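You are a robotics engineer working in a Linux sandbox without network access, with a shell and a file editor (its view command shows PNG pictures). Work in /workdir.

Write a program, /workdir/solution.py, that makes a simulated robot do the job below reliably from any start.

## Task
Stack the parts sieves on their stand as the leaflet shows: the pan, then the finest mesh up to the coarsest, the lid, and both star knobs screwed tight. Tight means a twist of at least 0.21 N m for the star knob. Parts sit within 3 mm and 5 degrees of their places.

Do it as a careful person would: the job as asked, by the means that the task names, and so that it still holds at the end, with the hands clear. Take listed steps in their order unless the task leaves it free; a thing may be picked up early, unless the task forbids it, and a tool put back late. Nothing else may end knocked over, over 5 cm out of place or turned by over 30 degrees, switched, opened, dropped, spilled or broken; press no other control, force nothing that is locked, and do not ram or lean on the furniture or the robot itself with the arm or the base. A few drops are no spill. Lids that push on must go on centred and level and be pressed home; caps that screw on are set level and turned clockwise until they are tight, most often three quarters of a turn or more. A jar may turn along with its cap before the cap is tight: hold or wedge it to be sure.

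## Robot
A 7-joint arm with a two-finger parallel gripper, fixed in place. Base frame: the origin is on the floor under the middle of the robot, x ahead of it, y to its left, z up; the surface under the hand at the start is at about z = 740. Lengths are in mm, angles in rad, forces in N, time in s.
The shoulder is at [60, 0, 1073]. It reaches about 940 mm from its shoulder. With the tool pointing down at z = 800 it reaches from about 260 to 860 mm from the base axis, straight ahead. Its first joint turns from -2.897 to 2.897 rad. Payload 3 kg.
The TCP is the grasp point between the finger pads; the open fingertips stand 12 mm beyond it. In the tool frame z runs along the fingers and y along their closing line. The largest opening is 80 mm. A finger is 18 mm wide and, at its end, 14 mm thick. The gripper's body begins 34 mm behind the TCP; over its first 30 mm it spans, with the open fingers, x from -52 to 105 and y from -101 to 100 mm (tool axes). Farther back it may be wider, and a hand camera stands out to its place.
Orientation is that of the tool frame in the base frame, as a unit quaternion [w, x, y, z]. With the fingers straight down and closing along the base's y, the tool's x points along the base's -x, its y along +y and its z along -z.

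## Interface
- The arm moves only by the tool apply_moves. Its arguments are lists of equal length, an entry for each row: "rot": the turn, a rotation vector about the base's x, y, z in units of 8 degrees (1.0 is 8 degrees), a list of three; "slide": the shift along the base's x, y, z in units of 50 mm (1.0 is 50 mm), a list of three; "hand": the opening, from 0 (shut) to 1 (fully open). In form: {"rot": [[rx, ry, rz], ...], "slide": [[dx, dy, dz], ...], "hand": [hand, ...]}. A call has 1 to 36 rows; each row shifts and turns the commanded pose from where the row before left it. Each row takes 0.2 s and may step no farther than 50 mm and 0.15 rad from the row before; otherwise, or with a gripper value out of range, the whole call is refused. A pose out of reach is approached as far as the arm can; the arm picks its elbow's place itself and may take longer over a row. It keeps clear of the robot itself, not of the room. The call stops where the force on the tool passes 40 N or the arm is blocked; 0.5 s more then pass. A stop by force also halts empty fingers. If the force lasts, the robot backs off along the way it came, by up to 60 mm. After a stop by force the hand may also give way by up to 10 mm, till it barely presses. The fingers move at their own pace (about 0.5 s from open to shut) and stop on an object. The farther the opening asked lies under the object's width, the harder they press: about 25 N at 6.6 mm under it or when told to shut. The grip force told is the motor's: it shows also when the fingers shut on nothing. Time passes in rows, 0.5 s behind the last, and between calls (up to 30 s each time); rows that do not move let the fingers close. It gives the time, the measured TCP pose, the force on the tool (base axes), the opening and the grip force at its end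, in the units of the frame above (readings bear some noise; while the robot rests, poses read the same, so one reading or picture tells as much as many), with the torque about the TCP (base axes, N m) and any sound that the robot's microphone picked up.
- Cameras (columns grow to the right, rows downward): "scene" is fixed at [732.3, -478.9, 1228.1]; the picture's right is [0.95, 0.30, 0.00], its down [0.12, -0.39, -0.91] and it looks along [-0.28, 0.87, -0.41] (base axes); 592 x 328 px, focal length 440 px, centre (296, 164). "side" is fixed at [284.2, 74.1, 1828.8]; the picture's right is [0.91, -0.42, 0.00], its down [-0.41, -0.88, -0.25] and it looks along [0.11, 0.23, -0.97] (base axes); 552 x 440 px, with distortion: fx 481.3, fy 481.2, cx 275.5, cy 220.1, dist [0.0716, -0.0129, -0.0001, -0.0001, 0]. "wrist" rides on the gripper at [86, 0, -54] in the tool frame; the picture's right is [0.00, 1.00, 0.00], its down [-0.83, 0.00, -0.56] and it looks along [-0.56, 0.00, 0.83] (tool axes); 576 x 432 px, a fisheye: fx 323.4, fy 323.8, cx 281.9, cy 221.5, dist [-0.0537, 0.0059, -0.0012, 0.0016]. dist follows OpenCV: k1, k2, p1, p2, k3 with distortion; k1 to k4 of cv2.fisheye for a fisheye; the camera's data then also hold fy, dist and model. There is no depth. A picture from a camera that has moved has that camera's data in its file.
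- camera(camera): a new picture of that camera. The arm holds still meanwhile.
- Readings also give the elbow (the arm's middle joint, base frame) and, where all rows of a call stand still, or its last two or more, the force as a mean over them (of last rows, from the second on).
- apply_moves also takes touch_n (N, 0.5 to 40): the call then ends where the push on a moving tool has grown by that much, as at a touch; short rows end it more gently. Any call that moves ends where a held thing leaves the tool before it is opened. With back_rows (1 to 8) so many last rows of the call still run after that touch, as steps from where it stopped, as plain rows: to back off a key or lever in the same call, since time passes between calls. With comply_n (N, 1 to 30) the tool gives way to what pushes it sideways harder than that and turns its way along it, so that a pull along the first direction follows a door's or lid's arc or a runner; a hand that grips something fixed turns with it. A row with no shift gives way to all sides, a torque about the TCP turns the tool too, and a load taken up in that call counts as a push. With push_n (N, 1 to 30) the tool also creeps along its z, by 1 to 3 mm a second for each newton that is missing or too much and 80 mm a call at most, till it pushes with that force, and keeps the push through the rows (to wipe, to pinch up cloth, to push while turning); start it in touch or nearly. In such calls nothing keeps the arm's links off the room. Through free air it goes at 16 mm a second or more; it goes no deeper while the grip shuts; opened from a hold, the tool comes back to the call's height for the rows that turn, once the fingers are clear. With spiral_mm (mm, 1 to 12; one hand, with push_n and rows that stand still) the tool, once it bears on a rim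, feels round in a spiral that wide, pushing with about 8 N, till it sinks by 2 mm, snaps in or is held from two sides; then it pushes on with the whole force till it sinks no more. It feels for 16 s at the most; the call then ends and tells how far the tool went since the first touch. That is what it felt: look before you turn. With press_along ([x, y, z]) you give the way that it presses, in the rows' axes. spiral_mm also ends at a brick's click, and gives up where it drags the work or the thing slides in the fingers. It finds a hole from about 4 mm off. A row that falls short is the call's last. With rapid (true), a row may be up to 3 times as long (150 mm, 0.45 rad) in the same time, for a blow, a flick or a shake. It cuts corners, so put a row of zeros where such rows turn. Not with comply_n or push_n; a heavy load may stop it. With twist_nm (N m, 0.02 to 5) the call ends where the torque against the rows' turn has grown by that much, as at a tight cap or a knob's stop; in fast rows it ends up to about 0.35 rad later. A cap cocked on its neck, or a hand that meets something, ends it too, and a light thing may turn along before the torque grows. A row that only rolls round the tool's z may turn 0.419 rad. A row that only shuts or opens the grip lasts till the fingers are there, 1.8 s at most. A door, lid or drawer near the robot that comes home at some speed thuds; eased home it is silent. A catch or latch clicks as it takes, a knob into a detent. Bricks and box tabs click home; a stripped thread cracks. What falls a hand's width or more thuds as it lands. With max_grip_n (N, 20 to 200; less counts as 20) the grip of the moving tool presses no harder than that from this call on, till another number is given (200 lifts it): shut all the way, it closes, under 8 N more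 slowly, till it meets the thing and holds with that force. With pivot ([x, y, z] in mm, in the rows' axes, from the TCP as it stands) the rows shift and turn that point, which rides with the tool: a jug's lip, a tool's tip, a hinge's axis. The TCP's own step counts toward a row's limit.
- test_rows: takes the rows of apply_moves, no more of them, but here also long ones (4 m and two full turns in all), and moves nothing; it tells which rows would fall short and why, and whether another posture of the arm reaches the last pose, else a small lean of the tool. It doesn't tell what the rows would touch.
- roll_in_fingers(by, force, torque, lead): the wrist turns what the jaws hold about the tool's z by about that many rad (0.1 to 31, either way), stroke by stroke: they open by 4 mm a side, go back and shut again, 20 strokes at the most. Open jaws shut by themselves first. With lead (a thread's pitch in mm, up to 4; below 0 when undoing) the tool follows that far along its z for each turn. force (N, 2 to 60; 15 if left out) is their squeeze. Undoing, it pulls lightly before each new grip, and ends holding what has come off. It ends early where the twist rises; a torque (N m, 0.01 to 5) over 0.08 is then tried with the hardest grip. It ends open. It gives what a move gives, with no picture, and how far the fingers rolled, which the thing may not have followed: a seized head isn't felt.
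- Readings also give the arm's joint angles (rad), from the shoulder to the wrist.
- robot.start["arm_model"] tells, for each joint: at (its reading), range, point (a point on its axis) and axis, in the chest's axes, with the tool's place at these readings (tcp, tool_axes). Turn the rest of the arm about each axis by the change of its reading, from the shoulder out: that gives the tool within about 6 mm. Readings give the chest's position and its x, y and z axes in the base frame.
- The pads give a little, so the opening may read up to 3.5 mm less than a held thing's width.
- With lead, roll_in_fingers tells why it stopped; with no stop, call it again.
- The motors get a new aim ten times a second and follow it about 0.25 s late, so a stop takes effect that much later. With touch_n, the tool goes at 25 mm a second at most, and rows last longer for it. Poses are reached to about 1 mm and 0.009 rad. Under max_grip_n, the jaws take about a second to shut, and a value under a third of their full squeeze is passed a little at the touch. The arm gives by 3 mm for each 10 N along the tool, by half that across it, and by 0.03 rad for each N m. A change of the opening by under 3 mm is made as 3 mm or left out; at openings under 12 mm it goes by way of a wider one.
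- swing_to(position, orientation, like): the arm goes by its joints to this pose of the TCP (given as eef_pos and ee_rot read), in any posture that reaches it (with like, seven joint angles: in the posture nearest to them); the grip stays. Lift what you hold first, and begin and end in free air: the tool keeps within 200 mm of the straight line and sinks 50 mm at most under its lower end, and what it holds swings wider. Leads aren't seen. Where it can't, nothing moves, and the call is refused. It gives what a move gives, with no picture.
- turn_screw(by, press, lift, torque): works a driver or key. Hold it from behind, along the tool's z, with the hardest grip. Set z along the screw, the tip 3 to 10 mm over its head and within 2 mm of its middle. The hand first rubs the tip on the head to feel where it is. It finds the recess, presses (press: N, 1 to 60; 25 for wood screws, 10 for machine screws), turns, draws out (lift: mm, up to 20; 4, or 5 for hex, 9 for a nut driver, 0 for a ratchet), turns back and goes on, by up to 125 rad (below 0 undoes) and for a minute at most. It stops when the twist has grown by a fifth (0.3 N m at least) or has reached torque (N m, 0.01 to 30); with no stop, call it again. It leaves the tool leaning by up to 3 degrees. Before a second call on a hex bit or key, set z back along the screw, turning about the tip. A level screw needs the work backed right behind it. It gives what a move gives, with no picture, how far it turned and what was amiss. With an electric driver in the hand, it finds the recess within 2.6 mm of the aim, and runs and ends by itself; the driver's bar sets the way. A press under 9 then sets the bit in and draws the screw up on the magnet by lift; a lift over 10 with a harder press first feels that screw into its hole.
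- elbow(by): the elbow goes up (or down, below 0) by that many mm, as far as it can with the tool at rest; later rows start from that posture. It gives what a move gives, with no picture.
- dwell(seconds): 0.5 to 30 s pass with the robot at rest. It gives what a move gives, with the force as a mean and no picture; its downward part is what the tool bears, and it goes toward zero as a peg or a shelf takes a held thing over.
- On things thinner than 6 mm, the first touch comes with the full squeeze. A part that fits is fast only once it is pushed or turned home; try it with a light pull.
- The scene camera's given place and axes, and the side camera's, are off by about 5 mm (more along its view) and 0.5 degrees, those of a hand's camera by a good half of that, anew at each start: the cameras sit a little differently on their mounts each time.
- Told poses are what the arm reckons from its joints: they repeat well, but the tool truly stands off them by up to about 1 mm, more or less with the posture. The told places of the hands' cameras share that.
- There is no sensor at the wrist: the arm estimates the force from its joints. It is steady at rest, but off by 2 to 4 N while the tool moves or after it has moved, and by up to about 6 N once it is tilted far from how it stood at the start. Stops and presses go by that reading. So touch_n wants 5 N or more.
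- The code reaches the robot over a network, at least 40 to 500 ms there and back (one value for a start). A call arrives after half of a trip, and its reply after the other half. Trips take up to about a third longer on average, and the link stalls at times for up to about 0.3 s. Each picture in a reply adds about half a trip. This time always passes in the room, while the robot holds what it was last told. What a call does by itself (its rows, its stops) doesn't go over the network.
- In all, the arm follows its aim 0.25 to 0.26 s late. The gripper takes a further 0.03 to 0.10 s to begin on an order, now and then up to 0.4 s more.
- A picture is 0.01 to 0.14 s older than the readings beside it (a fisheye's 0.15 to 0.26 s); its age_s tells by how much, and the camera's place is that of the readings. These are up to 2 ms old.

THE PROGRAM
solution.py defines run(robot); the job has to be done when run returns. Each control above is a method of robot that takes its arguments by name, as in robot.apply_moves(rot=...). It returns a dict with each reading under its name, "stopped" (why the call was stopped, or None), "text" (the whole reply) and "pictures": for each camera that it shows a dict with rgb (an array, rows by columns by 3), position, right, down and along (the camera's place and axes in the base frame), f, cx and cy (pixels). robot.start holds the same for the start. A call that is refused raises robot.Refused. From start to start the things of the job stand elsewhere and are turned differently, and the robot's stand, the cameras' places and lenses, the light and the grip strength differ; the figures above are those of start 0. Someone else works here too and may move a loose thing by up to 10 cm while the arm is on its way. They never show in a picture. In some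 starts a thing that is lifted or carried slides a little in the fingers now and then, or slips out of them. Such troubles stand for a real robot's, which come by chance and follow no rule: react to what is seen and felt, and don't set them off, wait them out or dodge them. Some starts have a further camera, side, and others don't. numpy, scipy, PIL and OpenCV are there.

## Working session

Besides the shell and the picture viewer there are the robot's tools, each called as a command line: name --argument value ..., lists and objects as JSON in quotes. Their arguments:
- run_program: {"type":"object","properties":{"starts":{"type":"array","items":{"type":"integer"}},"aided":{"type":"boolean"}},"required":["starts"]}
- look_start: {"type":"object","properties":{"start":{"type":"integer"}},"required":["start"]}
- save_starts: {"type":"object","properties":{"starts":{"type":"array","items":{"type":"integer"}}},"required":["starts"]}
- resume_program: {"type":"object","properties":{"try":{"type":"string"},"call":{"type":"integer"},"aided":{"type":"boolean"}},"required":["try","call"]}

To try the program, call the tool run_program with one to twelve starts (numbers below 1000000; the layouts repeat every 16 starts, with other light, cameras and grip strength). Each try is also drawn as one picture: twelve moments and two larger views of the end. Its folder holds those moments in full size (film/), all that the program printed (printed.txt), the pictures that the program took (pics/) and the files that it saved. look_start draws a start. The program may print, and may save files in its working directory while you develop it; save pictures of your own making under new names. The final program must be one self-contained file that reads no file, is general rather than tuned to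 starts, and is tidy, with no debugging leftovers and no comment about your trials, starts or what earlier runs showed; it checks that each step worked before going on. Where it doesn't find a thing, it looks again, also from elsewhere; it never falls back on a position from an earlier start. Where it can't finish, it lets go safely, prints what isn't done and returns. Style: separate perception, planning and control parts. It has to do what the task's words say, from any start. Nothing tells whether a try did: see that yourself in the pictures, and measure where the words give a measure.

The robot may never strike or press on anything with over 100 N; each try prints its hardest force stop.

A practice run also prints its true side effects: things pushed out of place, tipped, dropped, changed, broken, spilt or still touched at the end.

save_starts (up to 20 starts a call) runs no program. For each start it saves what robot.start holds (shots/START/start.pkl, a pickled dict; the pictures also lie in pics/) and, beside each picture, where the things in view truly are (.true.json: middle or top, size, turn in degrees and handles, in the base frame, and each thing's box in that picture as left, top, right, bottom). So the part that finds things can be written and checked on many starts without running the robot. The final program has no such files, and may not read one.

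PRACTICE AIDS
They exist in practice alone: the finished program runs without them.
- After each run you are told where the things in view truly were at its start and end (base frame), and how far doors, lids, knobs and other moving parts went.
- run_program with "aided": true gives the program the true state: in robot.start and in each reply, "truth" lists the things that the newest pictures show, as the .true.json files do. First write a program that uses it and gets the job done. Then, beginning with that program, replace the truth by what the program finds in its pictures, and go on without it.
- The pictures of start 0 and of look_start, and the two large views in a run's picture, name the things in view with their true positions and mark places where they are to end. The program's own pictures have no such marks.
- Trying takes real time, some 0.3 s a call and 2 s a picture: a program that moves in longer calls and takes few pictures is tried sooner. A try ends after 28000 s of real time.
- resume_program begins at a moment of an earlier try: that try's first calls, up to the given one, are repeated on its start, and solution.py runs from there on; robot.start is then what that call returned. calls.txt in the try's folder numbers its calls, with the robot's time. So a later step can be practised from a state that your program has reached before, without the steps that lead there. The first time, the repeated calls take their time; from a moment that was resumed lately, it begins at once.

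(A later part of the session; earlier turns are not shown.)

```bash
cd /workdir; cat src/c_planning.py src/d_control.py
```

```text
# ======================================================================================================
# Planning: reach, clearance, grasps and routes
# ======================================================================================================

FACING_DOWN = np.diag([-1.0, 1.0, -1.0, 1.0])
MIDDLE_ROLL, ROLL_SPAN = radians(45), radians(152)
STROKE = radians(300)
CAMERA_SLANT = radians(34)
MOST_LEAN = radians(62)
FOREARM = np.array([(0, 0, 0), (-60, 0, 30), (-120, 0, 60), (0, 60, 12), (-60, 60, 42)])  # from the wrist: ahead, left, up


def bearing(point):
    return heading(point - SHOULDER)


def tool_at(position, yaw, pitch=0.0):
    """The tool pointing down with its camera looking towards `yaw`; a pitch swings the fingers that way."""
    return upright(position, yaw) @ frame(rotvec=(0, -pitch, 0)) @ FACING_DOWN


def drawn_back(tool, distance=70):
    return tool @ frame(-distance * UP)


def viewpoint(mount, target, distance, yaw, slant=CAMERA_SLANT):
    """The tool pose from which the camera has the target in the middle of its picture."""
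    tool = tool_at((0, 0, 0), yaw, slant - CAMERA_SLANT)
    return nudged(tool, target - place(tool @ mount, distance * UP))


def split(tool):
    """A tool pose as the arm sees it: radius, bearing, height, roll of the wrist and two angles of lean."""
    angle = bearing(tool[:3, 3])
    ahead = inv(upright(SHOULDER * (1, 1, 0), angle)) @ tool
    lean = swing(-UP, ahead[:3, 2])
    roll = heading(-(frame(rotvec=-lean) @ ahead)[:3, 0])
    return np.array([ahead[0, 3], angle, ahead[2, 3], MIDDLE_ROLL + wrap(roll - MIDDLE_ROLL), *lean[:2]])


def join(radius, angle, height, roll, *lean):
    return upright(SHOULDER * (1, 1, 0), angle) @ frame((radius, 0, height), (*lean, 0)) @ tool_at((0, 0, 0), roll)


def path(waypoints, pace):
    """The poses that follow the first waypoint on the way through the others, at most `pace` mm apart."""
    poses = []
    for start, end in zip(map(split, waypoints), map(split, waypoints[1:])):
        radius, angle, height, roll, *lean = end - start
        length = norm((radius, angle * max(start[0], end[0]), height))
        count = int(np.ceil(max(length / pace, (abs(angle + roll) + norm(lean)) / 0.13) - 1e-6))
        poses += [join(*values) for values in np.linspace(start, end, count + 1)[1:]]
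    return poses


def wrist_of(tool):
    """The middle of the wrist, which lies behind the tool and off its axis towards the shoulder."""
    behind, axis = place(tool, -207 * UP), tool[:3, 2]
    inward = np.cross(axis, np.cross(SHOULDER - behind, axis))
    return behind + 88 * inward / norm(inward)


def within_reach(tool):
    return 300 < norm(wrist_of(tool) - SHOULDER) < 711 and abs(split(tool)[3] - MIDDLE_ROLL) < ROLL_SPAN


def cloud(shape, pose=np.eye(4), spacing=12):
    return place(pose, np.vstack([solid.surface(spacing) for solid in shape]))


def gap_between(points, bodies):
    """How near the points come to the bodies, as far as it matters."""
    least = 100.0
    for shape, pose in bodies:
        local = place(inv(pose), points)
        local = local[norm(local, axis=1) < extent(shape) + least]
        if len(local):
            least = min(least, *(solid.distance(local).min() for solid in shape))
    return least


class Room:
    """Tells how much room the hand, with its fingers that far apart and what it holds, has among obstacles."""

    def __init__(self, obstacles, opening, load=None):
        self.obstacles = obstacles
        self.hand = cloud(hand_shape(opening))
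        self.load = cloud(*load) if load else np.zeros((0, 3))

    def round_hand(self, tool):
        points, wrist = place(tool, self.hand), wrist_of(tool)
        ahead = level(bearing(wrist))
        forearm = wrist + FOREARM @ [ahead, np.cross(ahead, tool[:3, 2]), UP]
        return min(gap_between(points, self.obstacles), gap_between(forearm, self.obstacles) - 55,
                   4 * (points[:, 2].min() - TABLE), wrist[2] - TABLE - 60)

    def round_all(self, tool):
        return min(self.round_hand(tool), gap_between(place(tool, self.load), self.obstacles))


def lookouts(world, mount, target, turns, nearest):
    """Tool poses from which the camera has a free view of a target, the closest first."""
    for distance, turn, slant in itertools.product(nearest * np.array([1, 1.4, 1.9]), turns, radians([30, 10, 50])):
        tool = viewpoint(mount, target, distance, bearing(target) + turn, slant)
        camera = tool @ mount
        if within_reach(tool) and cast(world.bodies(), camera[:3, 3], camera[None, :3, 2])[0][0] > distance - 25:
            yield tool


def ring_grasps():
    """Tool poses in a ring's frame that take it by its wall, each with its cost."""
    for side, pitch in itertools.product(radians(np.arange(0, 360, 15)), (0, 15, -15, 30, -30, 45, -45)):
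        yield abs(pitch), tool_at(54 * level(side) + 30 * UP, side - np.pi / 2, radians(pitch))


def lid_grasps():
    """Tool poses in the lid's frame that take it by its handle, best with the camera facing the bar."""
    for yaw, pitch in itertools.product(radians(np.arange(0, 360, 15)), np.arange(-50, 51, 10)):
        yield abs(pitch) + 8 * abs(np.cos(yaw)), tool_at((0, 0, 34 + min(abs(pitch), 40) / 10), yaw, radians(pitch))


def knob_grasps():
    """Tool poses in a knob's frame that take it by its star, best across its flats."""
    for yaw, pitch in itertools.product(np.arange(0, 360, 15), np.arange(-180, 180, 10)):
        yield abs(pitch) + 2 * abs(wrap(yaw, 60)), tool_at((0, 0, 12 + 3 * np.cos(radians(pitch))), radians(yaw), radians(pitch))


def opening_for(name):
    return KINDS[name].width + (16 if name in KNOBS else 26)


def strain(tool):
    """How far a tool pose takes the arm towards the ends of its range."""
    _, _, _, roll, _, lean = split(tool)
    return 3 * abs(roll - MIDDLE_ROLL) + max(0, norm(wrist_of(tool) - SHOULDER) - 670) / 4 + 30 * max(0, -lean - 0.5)


def grasps(world, name):
    """Tool poses that can take a part as it lies, the best first."""
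    part, room = world.body(name), Room(world.obstacles(name), opening_for(name))
    options, bottom = [], cloud(*part)[:, 2].min()
    for cost, grasp in knob_grasps() if name in KNOBS else lid_grasps() if name == 'lid' else ring_grasps():
        tool = part.pose @ grasp
        if -tool[2, 2] > np.cos(MOST_LEAN) and within_reach(tool):
            spare = max(0, bottom + 9 - place(tool, room.hand)[:, 2].min()) if name in KNOBS else 0
            options += [(cost + strain(tool) + 2 * rise, nudged(tool, rise * UP)) for rise in (0, 4, 8, 11) if rise <= spare]
    cramped = [(cost + extra, least, tool) for cost, tool in options for extra, least in ((0, 10), (9, 4))]
    for _, least, tool in sorted(cramped, key=lambda option: option[0]):
        way_in = (tool @ frame(-back * UP) for back in (0, 25, 50, 75))
        if all(room.round_hand(pose) > least for pose in way_in) and gap_between(place(tool, room.hand), [part]) > 0:
            yield tool


def lift_for(world, name):
    """How far to lift a part that has just been taken, for it to pass over the other loose ones."""
    tops = [cloud(*world.body(other))[:, 2].max() for other in world.loose() if other in world.poses and other != name]
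    return max(20, max(tops, default=0) + 13 - cloud(*world.body(name))[:, 2].min())


def resting_poses(world, tool, grip, room):
    """Tool poses that put the held part on a vacant place on the table, as nearly upright as the hand allows."""
    def resting(angle, spot, yaw):
        pose = upright(spot, yaw) @ inv(grip)
        upwards = swing(pose[:3, 2], -UP)
        pose = nudged(pose, rotvec=upwards * min(1, angle / (norm(upwards) + 1e-9)), about=spot)
        return nudged(pose, (TABLE - place(pose, room.load)[:, 2].min()) * UP)

    spots = sorted(world.first_places, key=lambda spot: abs(norm((spot - SHOULDER)[:2]) - 560) + norm(spot - tool[:3, 3]) / 3)
    for angle, spot in itertools.product(radians(np.arange(0, 150, 10)), spots):
        poses = [resting(angle, spot, yaw) for yaw in radians(np.arange(0, 360, 30))]
        poses = [pose for pose in poses if -pose[2, 2] > np.cos(MOST_LEAN) and within_reach(pose) and strain(pose) < 8]
        for pose in sorted(poses, key=lambda pose: norm(split(pose)[3:] - split(tool)[3:]))[:4]:
            if room.round_hand(pose) > 4 and gap_between(place(pose, room.load), room.obstacles) > 25:
                yield pose


def seat_of(world, name):
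    """The pose in which a part belongs.

    A ring's lies between the stand's axis and the ring below it; a knob's is the tip of the nearest free rod.
    """
    stand, layer = world.poses['stand'], PARTS.index(name)
    if name in KNOBS:
        tips = [stand @ frame((x, 0, ROD_HEIGHT - THREAD_START)) for x in (ROD_OFFSET, -ROD_OFFSET)]
        taken = [world.poses[knob] for knob in KNOBS if knob in world.stacked and knob != name]
        free = [tip for tip in tips if all(norm((tip - knob)[:2, 3]) > ROD_OFFSET for knob in taken)]
        return min(free, key=lambda tip: norm((tip - world.poses[name])[:2, 3]))
    seat = stand @ frame((PAN_SEAT + layer * (RING_HEIGHT - SPIGOT)) * UP)
    if name in RINGS and layer:
        seat[:2, 3] = (seat[:2, 3] + world.poses[PARTS[layer - 1]][:2, 3]) / 2
    return seat


def in_place(world, name):
    pose, seat = world.poses[name], seat_of(world, name)
    offset = (pose - seat)[:3, 3]
    note('offset', name, offset, np.degrees(tilt(pose)))
    if name in KNOBS:
        return norm(offset[:2]) < 4 and -THREAD_END - 4 < offset[2] < 3 and tilt(pose) < 0.25
    askew = name == 'lid' and abs(wrap(heading(pose[:3, 0]) - heading(seat[:3, 0]), np.pi)) > radians(3)
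    return norm(offset[:2]) < 2.8 and abs(offset[2]) < 3 and tilt(pose) < radians(2.5) and not askew


def seating_poses(world, name, grip):
    """Tool poses that put the held part on its seat, in the turns that the part allows, the best first."""
    seat = seat_of(world, name)
    turns = radians((0, 180) if name == 'lid' else np.arange(0, 360, 10))
    tools = [tool for tool in (seat @ frame(rotvec=turn * UP) @ inv(grip) for turn in turns) if within_reach(tool)]
    if name in RINGS:
        return sorted(tools, key=lambda tool: place(inv(seat), tool[:3, 3])[1] + 4 * strain(tool))
    if name in KNOBS:
        return sorted((tool for tool in tools if -tool[2, 2] > np.cos(0.4)), key=lambda tool: abs(split(tool)[3] - np.pi / 2))
    return sorted(tools, key=strain)


def lined_up(world, name, tool, grip):
    """The tool pose that puts the held part on its seat with the least turn."""
    seat = seat_of(world, name)
    turn = heading((tool @ grip)[:3, 0]) - heading(seat[:3, 0])
    if name == 'lid':
        turn -= wrap(turn, np.pi)
    return seat @ frame(rotvec=turn * UP) @ inv(grip)


def screwing_pose(knob):
    """The tool across the flats of a knob on its rod, with the wrist wound back for a long stroke."""
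    wound = bearing(knob[:3, 3]) + MIDDLE_ROLL + STROKE / 2
    return tool_at(knob[:3, 3] + 15 * UP, wound - (wound - heading(knob[:3, 0])) % (np.pi / 3))


def stroke_left(tool):
    """How far the wrist can still turn clockwise."""
    return split(tool)[3] - MIDDLE_ROLL + STROKE / 2


def thread_left(knob):
    """How far a knob on its rod has to be turned to be almost on the lid."""
    return 2 * np.pi * max(0, knob[2, 3] - (TABLE + ROD_HEIGHT - THREAD_END)) / THREAD_PITCH


def routes(start, goal, room, stops=()):
    """Clear ways from one tool pose to another, the shortest and lowest first, with up to two of the stops.

    They leave a tight place upwards or back along the fingers, and come closer to things than usual only at their ends.
    """
    def at_height(tool, height):
        return nudged(tool, (height - tool[2, 3]) * UP)

    def effort(route):
        points = np.array([tool[:3, 3] for tool in route])
        return norm(np.diff(points, axis=0), axis=1) @ (1 + (points[1:, 2] - TABLE) / 100)

    def clear(first, second):
        key = first.tobytes() + second.tobytes()
        if key not in checked:
            least = min([12, *(gap - 1 for end, gap in ends if np.allclose(end, first) or np.allclose(end, second))])
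            checked[key] = all(within_reach(tool) and room.round_all(tool) > least for tool in path([first, second], 25))
        return checked[key]

    def options(first):
        found, low = [] if stops else [[first, goal]], first[2, 3]
        chains = [chain for count in (0, 1, 2) for chain in itertools.permutations(stops, count)]
        for chain, high in itertools.product(chains, max(low, goal[2, 3]) + np.array([0, 40, 80, 130, 200])):
            found.append([first, *(at_height(tool, high) for tool in (first, *chain, goal)), goal])
            if chain:
                found.append([first, at_height(chain[0], low), *(at_height(tool, high) for tool in (*chain, goal)), goal])
        return sorted(found, key=effort)

    start = next((tool for tool in (nudged(start, rise * UP) for rise in range(0, 260, 15)) if room.round_all(tool) > 6), start)
    back = drawn_back(start)
    ends, checked = [(end, room.round_all(end)) for end in (start, back, goal)], {}
    backed_out = [[start, *route] for route in options(back)] if room.round_all(back) > 6 else []
    return (route for route in options(start) + backed_out if all(map(clear, route, route[1:])))


def stops_round_stand(world, goal, grip):
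    """Copies of a tool pose that have what is held beside the stand or before it, clear of the rods."""
    middle = (goal @ grip)[:3, 3]
    spots = place(world.poses['stand'], [(x, y, 0) for x in (-210, 210) for y in (-80, 40)] + [(0, -80, 0)])
    return [nudged(goal, (spot - middle) * (1, 1, 0)) for spot in spots]


# ======================================================================================================
# Control: the arm, its fingers and its camera
# ======================================================================================================

WIDEST, FULL_GRIP = 80.0, 200.0
MOST_ROWS = 36
TRAVEL, SLOW, CREEP, FEEL = 45.0, 15.0, 4.0, 2.0  # mm a row
SPIN, TURN = 0.41, 0.14  # rad a row


class Setback(Exception):
    """A step did not work; it may on another attempt."""


class Arm:
    def __init__(self, robot):
        self.robot, self.reading = robot, robot.start
        self.aim, self.opening = self.pose, WIDEST
        self.idle_twists = [0.0]
        picture = robot.start['pictures']['wrist']
        axes = Rotation.from_matrix(np.transpose([picture['right'], picture['down'], picture['along']]))
        self.mount = inv(self.pose) @ frame(picture['position'], axes.as_rotvec())

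    @property
    def pose(self):
        return frame(self.reading['eef_pos'], Rotation.from_quat(np.roll(self.reading['ee_rot'], -1)).as_rotvec())

    @property
    def gap(self):
        return self.reading['finger_gap']

    @property
    def twist(self):
        """The torque against a clockwise turn, less what the arm has lately read with its fingers open."""
        return self.reading['moment'][2] - np.median(self.idle_twists[-15:])

    def rows(self, poses):
        pairs = list(zip([self.aim, *poses], poses))
        return dict(slide=[((end - start)[:3, 3] / 50).tolist() for start, end in pairs],
                    rot=[(turn_between(start, end) / radians(8)).tolist() for start, end in pairs],
                    hand=[self.opening / WIDEST] * len(poses))

    def take_reading(self, reply):
        """Keeps a reply's readings, and starts the next move from where the tool is if it has left its aim."""
        self.reading = reply
        if self.opening:
            self.idle_twists.append(reply['moment'][2])
        astray = norm((self.pose - self.aim)[:3, 3]) > 1.5 or norm(turn_between(self.pose, self.aim)) > 0.016
        if astray or reply['stopped']:
            self.aim = self.pose

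    def follow(self, poses, **feel):
        """Runs through the poses. Tells whether the touch or twist asked for in `feel` ended the move."""
        for first in range(0, len(poses), MOST_ROWS):
            part = poses[first:first + MOST_ROWS]
            try:
                reply = self.robot.apply_moves(**self.rows(part), **feel)
            except self.robot.Refused as refusal:
                raise Setback(f'a move was refused: {refusal}') from refusal
            self.aim = part[-1]
            self.take_reading(reply)
            if 'out of reach' in reply['text']:
                raise Setback('a pose was out of reach')
            if reply['stopped']:
                if feel and 'asked' in reply['stopped'] or 'touch_n' in feel and 'limit' in reply['stopped']:
                    return True
                raise Setback(reply['stopped'])
        return False

    def move(self, *waypoints, pace=TRAVEL, **feel):
        return self.follow([*path([self.aim, *waypoints], pace), waypoints[-1]], **feel)

    def can_move(self, *waypoints):
        poses = path([self.aim, *waypoints], TRAVEL)
        poses = poses[::-1][::len(poses) // MOST_ROWS + 1][::-1]
        return not poses or 'would fall short' not in self.robot.test_rows(**self.rows(poses))

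    def shift(self, offset, **options):
        return self.move(nudged(self.aim, offset), **options)

    def adjust(self, goal):
        """A short move that brings the tool's measured pose to the goal."""
        self.move(goal @ inv(self.pose) @ self.aim, pace=SLOW)

    def set_fingers(self, opening, force=FULL_GRIP):
        self.opening = opening
        self.follow([self.aim], max_grip_n=force)

    def turn(self, angle, pace, about=None, **feel):
        """Turns the tool clockwise about the vertical through its own point or another, `pace` rad a row."""
        angles = np.linspace(0, angle, int(abs(angle) / pace) + 2)[1:]
        return self.follow([nudged(self.aim, rotvec=-turned * UP, about=about) for turned in angles], **feel)

    def look(self):
        picture = self.robot.camera(camera='wrist')['pictures']['wrist']
        return View(picture, Body(hand_shape(self.gap), self.pose), self.mount)
```

```bash
cd /workdir; cat src/e_job.py; cat dev/wrap.py; cat dev/mk
```

```text
# ======================================================================================================
# The job
# ======================================================================================================

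MOST_SETBACKS, MOST_IN_VAIN = 40, 4
TIGHT, TWIST_MARGIN, TWIST_LIMIT = 0.21, 0.05, 0.4  # N m: what the job asks for, room for error, and a stroke's stop
CLUTCH_GRIP = 27.0  # N: the fingers then slide round a knob at about twice the twist asked for
PRISED = 1.8  # mm by which the fingers open, in all, as they slide over two of a knob's corners


class Job:
    def __init__(self, robot):
        self.arm, self.world = Arm(robot), World()
        self.at_work = None  # the part that the present step is about
        self.held, self.grip = None, None  # the part in the fingers, and its pose in the tool frame
        self.twists = {}  # what each knob has taken once it was tight
        self.in_vain = 0  # setbacks since a part was last in the fingers
        self.confirmed = False

    # ---- moving

    def room(self):
        obstacles = self.world.obstacles(self.held)
        if self.held:
            return Room(obstacles, self.arm.gap, Body(KINDS[self.held].shape, self.grip))
        if self.at_work and self.at_work not in self.world.poses:
            obstacles.append(Body(HEAP, self.world.poses['stand']))
        return Room(obstacles, self.arm.opening)

    def travel(self, goals, approach=lambda goal: goal):
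        """Goes to the approach of the first goal that has a clear way, and gives that goal, if there is one."""
        room = self.room()
        for goal in itertools.islice(goals, 20):
            near = approach(goal)
            stops = stops_round_stand(self.world, near, self.grip) if self.held else ()
            route = next(routes(self.arm.aim, near, room, stops), None) if room.round_all(near) > 3 else None
            if route and self.arm.can_move(*route, goal):
                self.arm.move(*route)
                return goal
        return None

    def back_off(self):
        """Lets go and draws the hand out along the fingers."""
        self.held = None
        self.arm.set_fingers(min(max(self.arm.opening, self.arm.gap + 16), WIDEST))
        self.arm.move(drawn_back(self.arm.aim), pace=SLOW)

    # ---- looking

    def overview(self, angle):
        target = SHOULDER * (1, 1, 0) + 620 * level(angle) + TABLE * UP
        self.travel([viewpoint(self.arm.mount, target, 480, angle, radians(15))])
        return self.arm.look()

    def overviews(self, middle):
        turns = radians([-28, 0, 28]) * (1 if bearing(self.arm.aim[:3, 3]) < middle else -1)
        return [self.overview(middle + turn) for turn in turns]

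    def calibrate(self, stand, views):
        """Fits the stand and the camera's seat on the hand together. Tells whether they agree."""
        for view in views:
            view.pose = view.hand.pose @ self.arm.mount
        found = fit([Body(STAND, stand)], views, RESTING, (), WIDE + FINE, MOUNT)
        note('calibrate', found)
        if found.support > SURE:
            self.arm.mount = inv(views[0].hand.pose) @ views[0].pose
            self.world.move_stand(found.pose)
        return found.support > SURE

    def survey(self):
        """Finds the stand, calibrates the camera on it and notes where the other things are."""
        arm, world = self.arm, self.world
        for angle in bearing(arm.pose[:3, 3]) + radians([0, -25, 25, -50, 50]):
            views = [self.overview(angle)]
            found = search_table(KINDS['stand'], views, [], search_top(views))
            if found.support > LIKELY:
                middle = bearing(found.pose[:3, 3])
                views = self.overviews(middle)
                if self.calibrate(found.pose, views):
                    break
        else:
            raise Setback('the stand was not found')
        world.table = search_top(views)
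        leaflet = search_leaflet(world.poses['stand'], views, world.bodies())
        if leaflet.support > LIKELY:
            world.poses['leaflet'] = leaflet.pose
        close = []
        for turn in radians([-80, 0, 90, 170]):
            self.travel([tool_at(world.poses['stand'][:3, 3] + 260 * UP - 40 * level(middle), middle + turn)])
            close.append(arm.look())
        self.calibrate(world.poses['stand'], views + close)
        world.first_places = [world.poses[name][:3, 3] for name in PARTS if world.see_part(name, views, LIKELY)]
        world.order_knobs()

    def close_views(self, spot, distance):
        """Looks at a place from two sides, as far as the hand can get there."""
        return [self.arm.look() for turns in radians([(-30, -70, 0), (70, 110, 150)])
                if self.travel(lookouts(self.world, self.arm.mount, spot, turns, distance)) is not None]

    def search(self, name):
        """Looks for a lost part all over the table, and checks on the other things meanwhile."""
        world, tried = self.world, []
        middle = bearing(world.poses['stand'][:3, 3])
        views = self.overviews(middle)
        world.see_stand(views)
        for other in world.loose():
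            if other != name:
                world.see_part(other, views, LIKELY)
        for places in ([], [(0, 110, 0), (-150, 110, 0), (150, 110, 0)], [(-450, 0, 0), (450, 0, 0), (0, -130, 0)]):
            for spot in places:
                views += self.close_views(place(world.poses['stand'], spot), 330)
            spots = world.spots_for(name, views)
            note('spots', [('%.2f' % spot.score, spot.place.round()) for spot in spots[:6]])
            fresh = (spot.place for spot in spots if all(norm(spot.place - old) > 40 for old in tried))
            for spot in itertools.islice(fresh, 3):
                tried.append(spot)
                if world.see_tumbled(name, spot, self.close_views(spot, 140 + extent(KINDS[name].shape)) or views):
                    return
        raise Setback(f'the {name} was not found')

    def see_held(self):
        """Measures how the part sits in the fingers. Gives the view."""
        view = self.arm.look()
        part = Body(KINDS[self.held].shape, view.hand.pose @ self.grip)
        found = track([part], [view], IN_HAND, self.world.bodies(self.held))
        note('held', self.held, found._replace(pose=inv(part.pose) @ found.pose))
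        if found.support < LIKELY or not self.has_hold_of(self.held):
            raise Setback(f'the {self.held} is not in the fingers as it should be')
        self.world.poses[self.held], self.grip = found.pose, inv(view.hand.pose) @ found.pose
        return view

    def has_hold_of(self, name):
        return -3 < self.arm.gap - KINDS[name].width < 6

    def still_holding(self):
        """Shuts the fingers anew, as a stop may have halted them, and tells whether the part is between them."""
        if self.held:
            self.arm.set_fingers(0)
        return self.held and self.has_hold_of(self.held)

    # ---- handling

    def take(self, name, grasp, force=FULL_GRIP):
        """Moves the open fingers round a part and shuts them."""
        if self.arm.move(grasp, pace=CREEP, touch_n=8):
            raise Setback(f'the fingers met something on their way to the {name}')
        self.arm.set_fingers(0, force)
        if not self.has_hold_of(name):
            raise Setback(f'the fingers missed the {name}')

    def pick(self, name):
        arm, world = self.arm, self.world
        arm.opening = opening_for(name)
        for _ in range(4):
            before = world.poses[name]
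            planned = self.travel(grasps(world, name), drawn_back)
            if planned is None:
                raise Setback(f'there is no room to take the {name}')
            if not world.see_part(name, [arm.look()]):
                raise Setback(f'the {name} is not where it was')
            grasp = world.poses[name] @ inv(before) @ planned
            if norm((grasp - planned)[:3, 3]) < 5 and norm(turn_between(grasp, planned)) < 0.15:
                break
        else:
            raise Setback(f'the {name} cannot be made out well enough')
        arm.move(drawn_back(grasp), drawn_back(grasp, 35), pace=SLOW)
        self.take(name, grasp)
        self.held, self.grip, self.in_vain = name, inv(grasp) @ world.poses[name], 0
        arm.shift(lift_for(world, name) * UP, pace=SLOW)
        self.see_held()

    def bring_aside(self):
        """Brings the held part over a vacant place, if there is a way to one."""
        if self.still_holding():
            self.travel(resting_poses(self.world, self.arm.aim, self.grip, self.room()), lambda tool: nudged(tool, 40 * UP))

    def set_down(self):
        """Lowers the held part until it rests on whatever is under it."""
        if self.still_holding():
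            lowest = place(self.arm.pose, self.room().load)[:, 2].min()
            self.arm.shift((TABLE - 3 - lowest) * UP, pace=FEEL, touch_n=6)

    def carry(self):
        """Brings the held part over its place."""
        room, height = self.room(), 45 if self.held == 'lid' else 20
        goals = (tool for tool in seating_poses(self.world, self.held, self.grip) if room.round_hand(tool) > 1)
        if self.travel(goals, lambda tool: nudged(tool, height * UP)) is None:
            raise Setback(f'the {self.held} has to be taken another way')

    def line_up(self):
        """Looks at the held part and the stand, and brings the part right over its place. Gives the pose that seats it."""
        arm = self.arm
        for _ in range(3):
            if not self.world.see_stand([self.see_held()]):
                break
            tool = lined_up(self.world, self.held, arm.pose, self.grip)
            if norm((tool - arm.pose)[:2, 3]) < 12:
                arm.adjust(nudged(tool, (arm.pose[2, 3] - tool[2, 3]) * UP))
                return tool
            self.carry()
        raise Setback('the stand is not where it was')

    def lower(self):
        """Lowers the held part on to its place. Tells whether it touched."""
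        tool = self.line_up()
        touched = self.arm.shift((tool[2, 3] - 5 - self.arm.pose[2, 3]) * UP, pace=FEEL, touch_n=6)
        note('depth', self.arm.pose[:3, 3] - tool[:3, 3])
        return touched

    def seat(self):
        """Puts the held ring or lid into its place."""
        arm, height = self.arm, self.arm.aim[2, 3]
        for _ in range(4):
            self.lower()
            self.see_held()
            if in_place(self.world, self.held):
                return
            arm.shift((height - arm.aim[2, 3]) * UP, pace=SLOW)
        raise Setback(f'the {self.held} does not go in')

    def catch_thread(self):
        """Turns the held knob on the tip of its rod. Tells whether it then withstands a pull."""
        arm, poses = self.arm, self.world.poses
        name, self.held = self.held, None  # should this go wrong, the knob must be let go rather than lifted
        seat, before = seat_of(self.world, name), stroke_left(arm.aim)
        arm.turn(min(before, np.pi), TURN, (arm.aim @ self.grip)[:3, 3], push_n=5, twist_nm=TWIST_LIMIT)
        arm.aim = arm.pose
        height = min(seat[2, 3], poses[name][2, 3]) - THREAD_PITCH * (before - stroke_left(arm.pose)) / (2 * np.pi)
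        poses[name] = upright((*seat[:2, 3], height), heading((arm.pose @ self.grip)[:3, 0]))
        caught = arm.shift(6 * UP, pace=FEEL, touch_n=6)
        self.held = name
        return caught

    def set_on_rod(self):
        """Puts the held knob on its rod and starts its thread."""
        above = self.arm.aim
        for _ in range(4):
            if self.lower() and self.catch_thread():
                return
            self.arm.move(nudged(self.arm.aim, (above[2, 3] - self.arm.aim[2, 3]) * UP), above)
        raise Setback(f'the thread of the {self.held} does not catch')

    def resume_on_rod(self, name):
        """Starts the thread of a knob that was found on its rod."""
        self.world.poses[name][:2, 3] = seat_of(self.world, name)[:2, 3]
        self.go_to_knob(name)
        self.take(name, screwing_pose(self.world.poses[name]))
        self.held, self.grip = name, inv(self.arm.aim) @ self.world.poses[name]
        if not self.catch_thread():
            self.arm.shift(15 * UP, pace=SLOW)
            self.set_on_rod()

    def release(self):
        """Lets go of the held part, and makes sure that it stays in its place."""
        world, name = self.world, self.held
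        self.back_off()
        view = self.arm.look()
        world.see_stand([view])
        reckoned = world.poses[name]
        if not (world.see_part(name, [view], freedom=FREE) and in_place(world, name)):
            raise Setback(f'the {name} does not sit in its place')
        if name in KNOBS:
            world.poses[name] = reckoned

    def install(self, name):
        self.at_work = name
        if name not in self.world.poses:
            self.search(name)
        if not in_place(self.world, name):
            self.pick(name)
            self.carry()
            self.set_on_rod() if name in KNOBS else self.seat()
            self.release()
        elif name in KNOBS:
            self.resume_on_rod(name)
            self.release()
        self.world.stacked.append(name)

    # ---- screwing

    def go_to_knob(self, name):
        self.at_work, self.arm.opening = name, opening_for(name)
        if self.travel([screwing_pose(self.world.poses[name])], drawn_back) is None:
            raise Setback(f'there is no way to the {name}')
        if not self.world.see_stand([self.arm.look()]):
            raise Setback('the stand is not where it was')
        self.arm.move(drawn_back(screwing_pose(self.world.poses[name]), 20), pace=SLOW)

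    def turn_knob(self, name, angle, pace, **feel):
        """Turns a knob in the fingers, after taking it anew if the wrist needs that. Tells whether it resisted."""
        arm, world = self.arm, self.world
        if not self.has_hold_of(name) or stroke_left(arm.aim) < min(angle, 1):
            tool = screwing_pose(world.poses[name])
            arm.set_fingers(opening_for(name))
            arm.turn(stroke_left(arm.aim) - stroke_left(tool), SPIN)
            self.take(name, tool, CLUTCH_GRIP)
        before = stroke_left(arm.pose)
        resisted = arm.turn(min(angle, stroke_left(arm.aim)), pace, **feel)
        turned = before - stroke_left(arm.pose)
        sunk = THREAD_PITCH * min(turned, thread_left(world.poses[name])) / (2 * np.pi)
        world.poses[name] = nudged(world.poses[name], -sunk * UP, -turned * UP)
        return resisted

    def feel_tight(self, name, most_steps):
        """Turns a knob on in small steps, and tells whether it stands fast under more than the twist asked for.

        The arm's readings are rough, so the fingers also have to be felt sliding round the knob.
        """
        twists, gaps = [], []
        for _ in range(most_steps):
            self.turn_knob(name, 0.13, TURN)
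            note('twist', name, round(self.arm.twist, 2))
            twists.append(self.arm.twist)
            gaps.append(self.arm.gap)
            if np.maximum(np.diff(gaps), 0).sum() > PRISED and sorted(twists)[-2] > TIGHT + TWIST_MARGIN:
                self.twists[name] = sorted(twists)[-2]
                return True
        return False

    def run_down(self, name):
        """Screws a knob down in long strokes until it is almost on the lid."""
        if thread_left(self.world.poses[name]) > 0.5:
            self.go_to_knob(name)
            while (angle := thread_left(self.world.poses[name])) > 0.1:
                if self.turn_knob(name, angle, SPIN, twist_nm=TWIST_LIMIT) and self.feel_tight(name, 15):
                    break
            note('screwed', name, TABLE + ROD_HEIGHT - self.world.poses[name][2, 3])
            self.back_off()

    def screw_home(self):
        """Runs both knobs down, then tightens them by turns until each has been tight twice running."""
        for name in KNOBS[::-1]:
            self.run_down(name)
        results = []
        for name in itertools.cycle(KNOBS):
            self.twists.pop(name, None)
            self.go_to_knob(name)
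            results.append(self.feel_tight(name, 60))
            self.back_off()
            if results[-4:] == [True] * 4:
                return
            if results.count(False) > 4:
                raise Setback(f'the {name} does not get tight')

    # ---- the whole

    def check_stack(self):
        """Looks at the finished stack from two sides. Tells whether the lid and the knobs sit as they should."""
        world, self.at_work = self.world, None
        views = self.close_views(world.poses['lid'][:3, 3] + 45 * UP, 240)
        return bool(views) and world.see_stand(views) and all(
            world.see_part(name, views, freedom=FREE) and in_place(world, name) for name in ('lid', *KNOBS))

    def recover(self):
        """Frees the hand after a setback, and forgets what was known of the part in question."""
        for step in (self.bring_aside, self.set_down, self.back_off):
            try:
                step()
            except Setback as setback:
                print(f'While letting go: {setback}.')
        self.world.forget(self.at_work)
        self.twists.pop(self.at_work, None)

    def work(self):
        for _ in range(MOST_SETBACKS):
            try:
                if not self.world.first_places:
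                    self.survey()
                for name in self.world.loose():
                    self.install(name)
                self.screw_home()
                self.confirmed = self.check_stack()
                return
            except Setback as setback:
                print(f'Setback: {setback}.')
                self.recover()
            self.in_vain += 1
            if self.in_vain > MOST_IN_VAIN:
                return

    def report(self):
        missing = [f'the {name} is not in its place' for name in self.world.loose()]
        missing += [f'the {name} is not tight' for name in KNOBS if name in self.world.stacked and name not in self.twists]
        if missing or not self.confirmed:
            print('Not done: ' + '; '.join(missing or ['the finished stack does not look as it should']) + '.')
        else:
            print('Done. The knobs took ' + ' and '.join(f'{twist:.2f}' for twist in self.twists.values()) + ' N m.')


def run(robot):
    job = Job(robot)
    job.work()
    job.report()


import time as _time, pickle as _pickle, builtins as _b
_out = open('trace.txt', 'w')
_t0 = _time.time()
def trace(*a): _b.print('%4.0f' % (_time.time() - _t0), *a, file=_out, flush=True)
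def print(*a): _b.print(*a); trace(*a)
np.set_printoptions(suppress=True, precision=2, linewidth=200)
def note(*a):
    trace('   ', *[('%.2f/%d' % x[1:] + (' p %s yaw %.1f tilt %s' % (x.pose[:3, 3], np.degrees(heading(x.pose[:3, 0])), np.degrees(x.pose[:2, 2])) if x.pose is not None else '')) if isinstance(x, Fit) else x for x in a])
class _Spy:
    def __init__(s, robot):
        s._r = robot; s.start = robot.start; s.Refused = robot.Refused; s.log = [('start', {}, robot.start)]
    def __getattr__(s, name):
        def call(**kw):
            r = getattr(s._r, name)(**kw); s.log.append((name, kw, r))
            n = len(s.log) - 1
            if name == 'camera': trace('#%d pic %d' % (n, sum(x[0] == 'camera' for x in s.log) - 1), *[(t['name'][:9], t['centre'][:2], t['foot_top_z'][0], t['yaw'], t['tilt']) for t in r.get('truth', []) if norm(np.subtract(t['centre'], r['pictures']['wrist']['position'])) < 190])
            elif name == 'test_rows': trace('#%d test %s' % (n, r['text'][:160].replace('\n', ' '))) if 'would fall short' in r else 0
            else: trace('#%d %s %s %s -> t %.1f %s F %s M %s gap %.1f/%.0f %s' % (n, name[:5], len(kw.get('rot', [])), {k: v for k, v in kw.items() if k not in ('rot', 'slide', 'hand')} or '', r['clock'], r['eef_pos'], r['ft_force'], r['moment'], r['finger_gap'], r['grasp_force'], (r['stopped'] or '')[:70]), [x[:150] for x in r['text'].split('\n') if x.split(':')[0] in ('fingers rolled', 'strokes') or 'sound' in x or 'heard' in x or 'reach' in x or 'spiral' in x] or '')
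            return r
        return call
_run = run
def run(robot):
    spy = _Spy(robot)
    try: _run(spy)
    finally: _pickle.dump(spy.log, open('log.pkl', 'wb'))
_recover, _states = Job.recover, {}
def _saving_recover(self):
    _recover(self); w = self.world; n = len(getattr(self.arm.robot, 'log', [])) - 1
    _states[n] = _pickle.dumps(dict(poses=w.poses, stacked=w.stacked, table=w.table and tuple(w.table), first_places=w.first_places, mount=self.arm.mount, at_work=self.at_work, opening=self.arm.opening))
    _pickle.dump(_states, open('states.pkl', 'wb')); trace('STATE at call', n)
Job.recover = _saving_recover
cd /workdir; cat src/[a-z]_*.py $1 dev/wrap.py > solution.py
```

```bash
cd /workdir; cut -c1-220 runs/033_start2/trace.txt | head -70; ls runs/033_start2/pics | head -40; grep BAD tmp/k3?.txt | cut -c1-250
```

```text
 382 #2 apply 17  -> t 478.5 [612.1, 88.8, 1121.2] F [-0.5, -0.7, -0.3] M [0.06, 0.09, 0.04] gap 16.0/0  
 383 #3 pic 0
 387 #5 apply 8  -> t 482.1 [505.5, 337.3, 1121.3] F [-1.3, -0.4, -0.6] M [0.02, -0.02, -0.03] gap 16.0/0  
 388 #6 pic 1
 391 #8 apply 8  -> t 485.6 [294.8, 507.4, 1121.3] F [-0.9, -0.1, -0.6] M [0.12, -0.08, 0.15] gap 16.0/0  
 392 #9 pic 2
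 392     stand 0.81/826 p [505.43 335.91 740.  ] yaw -45.0 tilt [0. 0.]
 392     see second knob 0.71/193 p [642.48 176.73 740.  ] yaw 30.6 tilt [0. 0.]
 393     spots [('0.36', array([494., 258., 754.])), ('0.23', array([491., 257., 784.])), ('0.19', array([487., 264., 842.])), ('0.15', array([488., 262., 813.])), ('0.15', array([500., 240., 813.])), ('0.14', array([484
 397 #11 apply 12  -> t 491.1 [495.1, 257.7, 976.3] F [-1.1, -0.9, -1.7] M [0.09, 0.06, -0.09] gap 16.0/0  
 399 #12 pic 3 ('blue siev', [505.0, 336.0], 882.0, -45.0, 0)
 402 #14 apply 23  -> t 497.5 [507.5, 182.1, 872.7] F [-2.0, 0.5, -1.6] M [0.09, -0.07, -0.16] gap 16.0/0  
 404 #15 pic 4
 413     tumbled first knob [493.78 257.8  754.  ] 2 0.46/90 p [494.72 256.39 740.  ] yaw 35.3 tilt [0. 0.] 0.83/100 p [492.71 256.6  770.37] yaw 31.9 tilt [ 3.61 -2.83]
 413     offset first knob [ -67.12  -24.82 -137.93] 175.40595624891273
 424 #17 apply 6  -> t 510.1 [491.6, 214.1, 828.5] F [-1.7, -1.4, -1.4] M [0.16, -0.1, -0.14] gap 43.9/0  
 425 #18 pic 5 ('star knob', [643.0, 177.0], 740.0, 30.0, 0) ('star knob', [493.0, 257.0], 752.0, -26.0, 0)
 426     see first knob 0.38/75 p [492.63 244.96 740.  ] yaw -82.8 tilt [0. 0.]
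 426 Setback: the first knob is not where it was.
 428 #19 apply 1 {'max_grip_n': 200.0} -> t 512.2 [491.5, 214.4, 828.5] F [-1.7, -1.4, -1.5] M [0.15, -0.13, -0.15] gap 60.1/0  
 429 #20 apply 6  -> t 514.1 [489.5, 171.4, 883.5] F [-2.5, -1.1, -0.9] M [-0.01, -0.06, -0.22] gap 60.1/0  
 429 STATE at call 20
 434 #22 apply 19  -> t 519.1 [611.9, 87.7, 1121.0] F [-1.6, -0.8, -2.4] M [0.01, 0.01, -0.02] gap 60.1/0  
 436 #23 pic 6
 439 #25 apply 8  -> t 522.6 [505.9, 337.4, 1121.6] F [-0.8, -1.1, 0.1] M [0.16, -0.02, -0.14] gap 60.1/0  
 441 #26 pic 7
 443 #28 apply 8  -> t 525.8 [295.3, 507.6, 1121.3] F [-1.4, 0.5, 0.9] M [0.02, -0.06, 0.02] gap 60.1/0  
 444 #29 pic 8
 445     stand 0.83/822 p [505.23 336.04 740.  ] yaw -45.1 tilt [0. 0.]
 445     see second knob 0.65/192 p [642.26 176.45 740.  ] yaw 29.8 tilt [0. 0.]
 446     spots [('0.36', array([494., 255., 754.])), ('0.24', array([492., 255., 784.])), ('0.20', array([487., 264., 842.])), ('0.16', array([490., 261., 813.])), ('0.15', array([484., 267., 871.])), ('0.14', array([498
 453 #31 apply 12  -> t 531.6 [495.1, 254.9, 976.9] F [-1.5, 0.1, 0.3] M [-0.05, 0.01, -0.03] gap 60.1/0  
 455 #32 pic 9
 460 #34 apply 21  -> t 537.7 [507.4, 179.2, 872.6] F [-1.4, 0.4, -0.2] M [-0.08, -0.08, -0.04] gap 60.1/0  
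 462 #35 pic 10
 472     tumbled first knob [493.75 254.97 754.  ] 2 0.44/90 p [494.56 255.66 740.  ] yaw 29.2 tilt [0. 0.] 0.77/82 p [493.27 255.78 752.59] yaw 30.9 tilt [-1.8   0.42]
 472     offset first knob [ -66.29  -25.7  -155.71] 1.8523386349522062
 482 #37 apply 6  -> t 551.3 [491.9, 211.4, 828.9] F [-2.0, -2.5, -0.1] M [0.08, -0.18, -0.13] gap 43.9/0  
 484 #38 pic 11 ('star knob', [643.0, 177.0], 740.0, 30.0, 0) ('star knob', [493.0, 257.0], 752.0, -26.0, 0)
 484     see first knob 0.38/72 p [493.12 243.81 740.  ] yaw -78.8 tilt [0. 0.]
 484 Setback: the first knob is not where it was.
 485 #39 apply 1 {'max_grip_n': 200.0} -> t 553.4 [491.9, 211.3, 829.0] F [-2.1, -2.5, -0.1] M [0.1, -0.19, -0.13] gap 60.1/0  
 487 #40 apply 6  -> t 555.3 [490.8, 166.9, 883.7] F [-1.1, -1.6, -1.5] M [0.07, -0.09, -0.18] gap 60.1/0  
 487 STATE at call 40
 492 #42 apply 19  -> t 560.4 [612.0, 88.7, 1122.4] F [-0.5, -0.3, 0.6] M [0.04, 0.04, -0.06] gap 60.1/0  
 493 #43 pic 12
 497 #45 apply 8  -> t 563.6 [505.6, 338.2, 1123.0] F [-1.0, -0.5, -0.4] M [0.08, -0.03, -0.05] gap 60.1/0  
 498 #46 pic 13
 500 #48 apply 8  -> t 566.8 [295.0, 506.7, 1121.2] F [-0.9, 0.5, -0.4] M [0.03, 0.01, 0.02] gap 60.1/0  
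 502 #49 pic 14
 502     stand 0.81/824 p [505.7  335.64 740.  ] yaw -45.0 tilt [0. 0.]
 503     see second knob 0.71/194 p [642.99 176.47 740.  ] yaw 31.6 tilt [0. 0.]
 503     spots [('0.32', array([494., 258., 754.])), ('0.23', array([492., 256., 784.])), ('0.16', array([487., 264., 842.])), ('0.15', array([500., 239., 813.])), ('0.14', array([489., 262., 813.])), ('0.14', array([470
 508 #51 apply 12  -> t 572.5 [496.2, 257.4, 975.8] F [-2.1, -0.8, -1.5] M [0.04, -0.01, -0.16] gap 60.1/0  
 509 #52 pic 15 ('blue siev', [505.0, 336.0], 882.0, -45.0, 0)
 516 #54 apply 21  -> t 578.4 [508.9, 180.9, 871.7] F [-1.1, -1.2, -0.3] M [0.01, -0.01, -0.1] gap 60.1/0  
 517 #55 pic 16
 528     tumbled first knob [493.78 257.8  754.  ] 2 0.44/90 p [495.03 256.29 740.  ] yaw 33.1 tilt [0. 0.] 0.81/97 p [493.13 256.67 770.4 ] yaw 34.9 tilt [ 2.44 -3.08]
 528     offset first knob [ -67.01  -24.51 -137.9 ] 176.0638926617737
 542 #57 apply 5  -> t 591.9 [495.6, 213.7, 827.9] F [-1.5, -0.8, 0.0] M [0.01, -0.07, -0.17] gap 43.9/0  
 543 #58 pic 17 ('star knob', [643.0, 177.0], 740.0, 30.0, 0) ('star knob', [493.0, 257.0], 752.0, -26.0, 0)
 544     see first knob 0.35/71 p [493.64 244.9  740.  ] yaw -67.9 tilt [0. 0.]
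 544 Setback: the first knob is not where it was.
 546 #59 apply 1 {'max_grip_n': 200.0} -> t 594.0 [495.6, 213.6, 828.0] F [-1.4, -0.8, 0.0] M [0.0, -0.06, -0.15] gap 60.1/0  
 548 #60 apply 6  -> t 596.0 [496.9, 172.0, 884.1] F [-0.9, -1.5, -1.9] M [0.08, 0.04, -0.2] gap 60.1/0  
 548 STATE at call 60
 551 #62 apply 19  -> t 600.9 [612.6, 87.7, 1121.2] F [-1.3, -0.9, -1.8] M [0.01, 0.1, -0.03] gap 60.1/0  
 552 #63 pic 18
 556 #65 apply 8  -> t 604.4 [506.2, 336.6, 1121.4] F [-1.1, 0.3, -0.7] M [0.11, -0.03, 0.0] gap 60.1/0  
 557 #66 pic 19
322_wrist.json
322_wrist.png
325_wrist.json
325_wrist.png
328_wrist.json
328_wrist.png
331_wrist.json
331_wrist.png
335_wrist.json
335_wrist.png
338_wrist.json
338_wrist.png
343_wrist.json
343_wrist.png
346_wrist.json
346_wrist.png
350_wrist.json
350_wrist.png
353_wrist.json
353_wrist.png
356_wrist.json
356_wrist.png
359_wrist.json
359_wrist.png
365_wrist.json
365_wrist.png
368_wrist.json
368_wrist.png
371_wrist.json
371_wrist.png
374_wrist.json
374_wrist.png
377_wrist.json
377_wrist.png
381_wrist.json
381_wrist.png
386_wrist.json
386_wrist.png
389_wrist.json
389_wrist.png
tmp/k3b.txt:029_start1 0 0.43 0.84 err 1.0 tilt 176 BAD
```

```bash
cd /workdir; ls runs/033_start2/pics/*.png | sed -n '4,6p;12p'; python3 -c "
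import cv2,glob,numpy as np
f=sorted(glob.glob('runs/033_start2/pics/*_wrist.png'))
im=[cv2.imread(f[i]) for i in (3,4,5,11)]
cv2.imwrite('tmp/v.png',np.vstack([np.hstack(im[:2]),np.hstack(im[2:])]))"; cat tmp/k3.py; cat tmp/st.py
```

```text
runs/033_start2/pics/331_wrist.png
runs/033_start2/pics/335_wrist.png
runs/033_start2/pics/338_wrist.png
runs/033_start2/pics/359_wrist.png
import sys; sys.path.insert(0,'/workdir/tmp')
from k2 import *
seen=set(); half=int(sys.argv[1]); n=0
for run,c,vs,t,known in cases():
    key=(run,tuple(np.round(np.array(t['centre'])/5)))
    if c['kind']!='tumbled' or key in seen: continue
    seen.add(key); n+=1
    if n%2!=half: continue
    kind=S.KINDS['first knob']; spot=c['spot']
    a=S.search_table(kind,vs,known,S.Area(S.upright((*spot[:2],740)),(80,80))); b=S.search_tumbled(kind,spot,vs,known)
    f=a if a.support>b.support-0.05 else b
    err=np.linalg.norm(S.place(f.pose,(0,0,8.95))-t['centre']); tl=np.degrees(S.tilt(f.pose))
    print(run[:11],t['tilt'],'%.2f %.2f err %.1f tilt %.0f'%(a.support,b.support,err,tl),'BAD' if err>3.5 or abs(tl-t['tilt'])>15 else '',flush=True)
import sys; sys.path.insert(0,'/workdir/dev')
from tools import *
def world_at(run,call):
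    d=pickle.loads(pickle.load(open(f'/workdir/runs/{run}/states.pkl','rb'))[call]); w=S.World()
    w.poses=d['poses']; w.stacked=d['stacked']; w.table=S.Area(*d['table']); w.first_places=d['first_places']; return w,d['mount']
if __name__=='__main__':
  for run,call,p in (('029_start1',291,(519,383,751.5)),('029_start2',294,(493,257,751.5))):
    w,m=world_at(run,call); w.poses['first knob']=S.upright(p,0.3)
    print(run,'knob in stand',S.place(np.linalg.inv(w.poses['stand']),p),pp(w.poses['stand']))
    room=S.Room(w.obstacles('first knob'),44); o=[]
    for cost,g in S.knob_grasps():
      for rise in (0,4,8,12):
        t=S.nudged(w.poses['first knob']@g,rise*S.UP)
        if -t[2,2]>np.cos(S.MOST_LEAN): o.append((round(min(room.round_hand(t@S.frame(-b*S.UP)) for b in (0,25,50,75)),1),rise,cost,S.within_reach(t),np.degrees(S.split(t)[3:]).round()))
    for x in sorted(o,key=lambda x:-x[0])[:5]: print(x)
    print('reach',[x for x in sorted(o,key=lambda x:-x[0]) if x[3]][:3])
```

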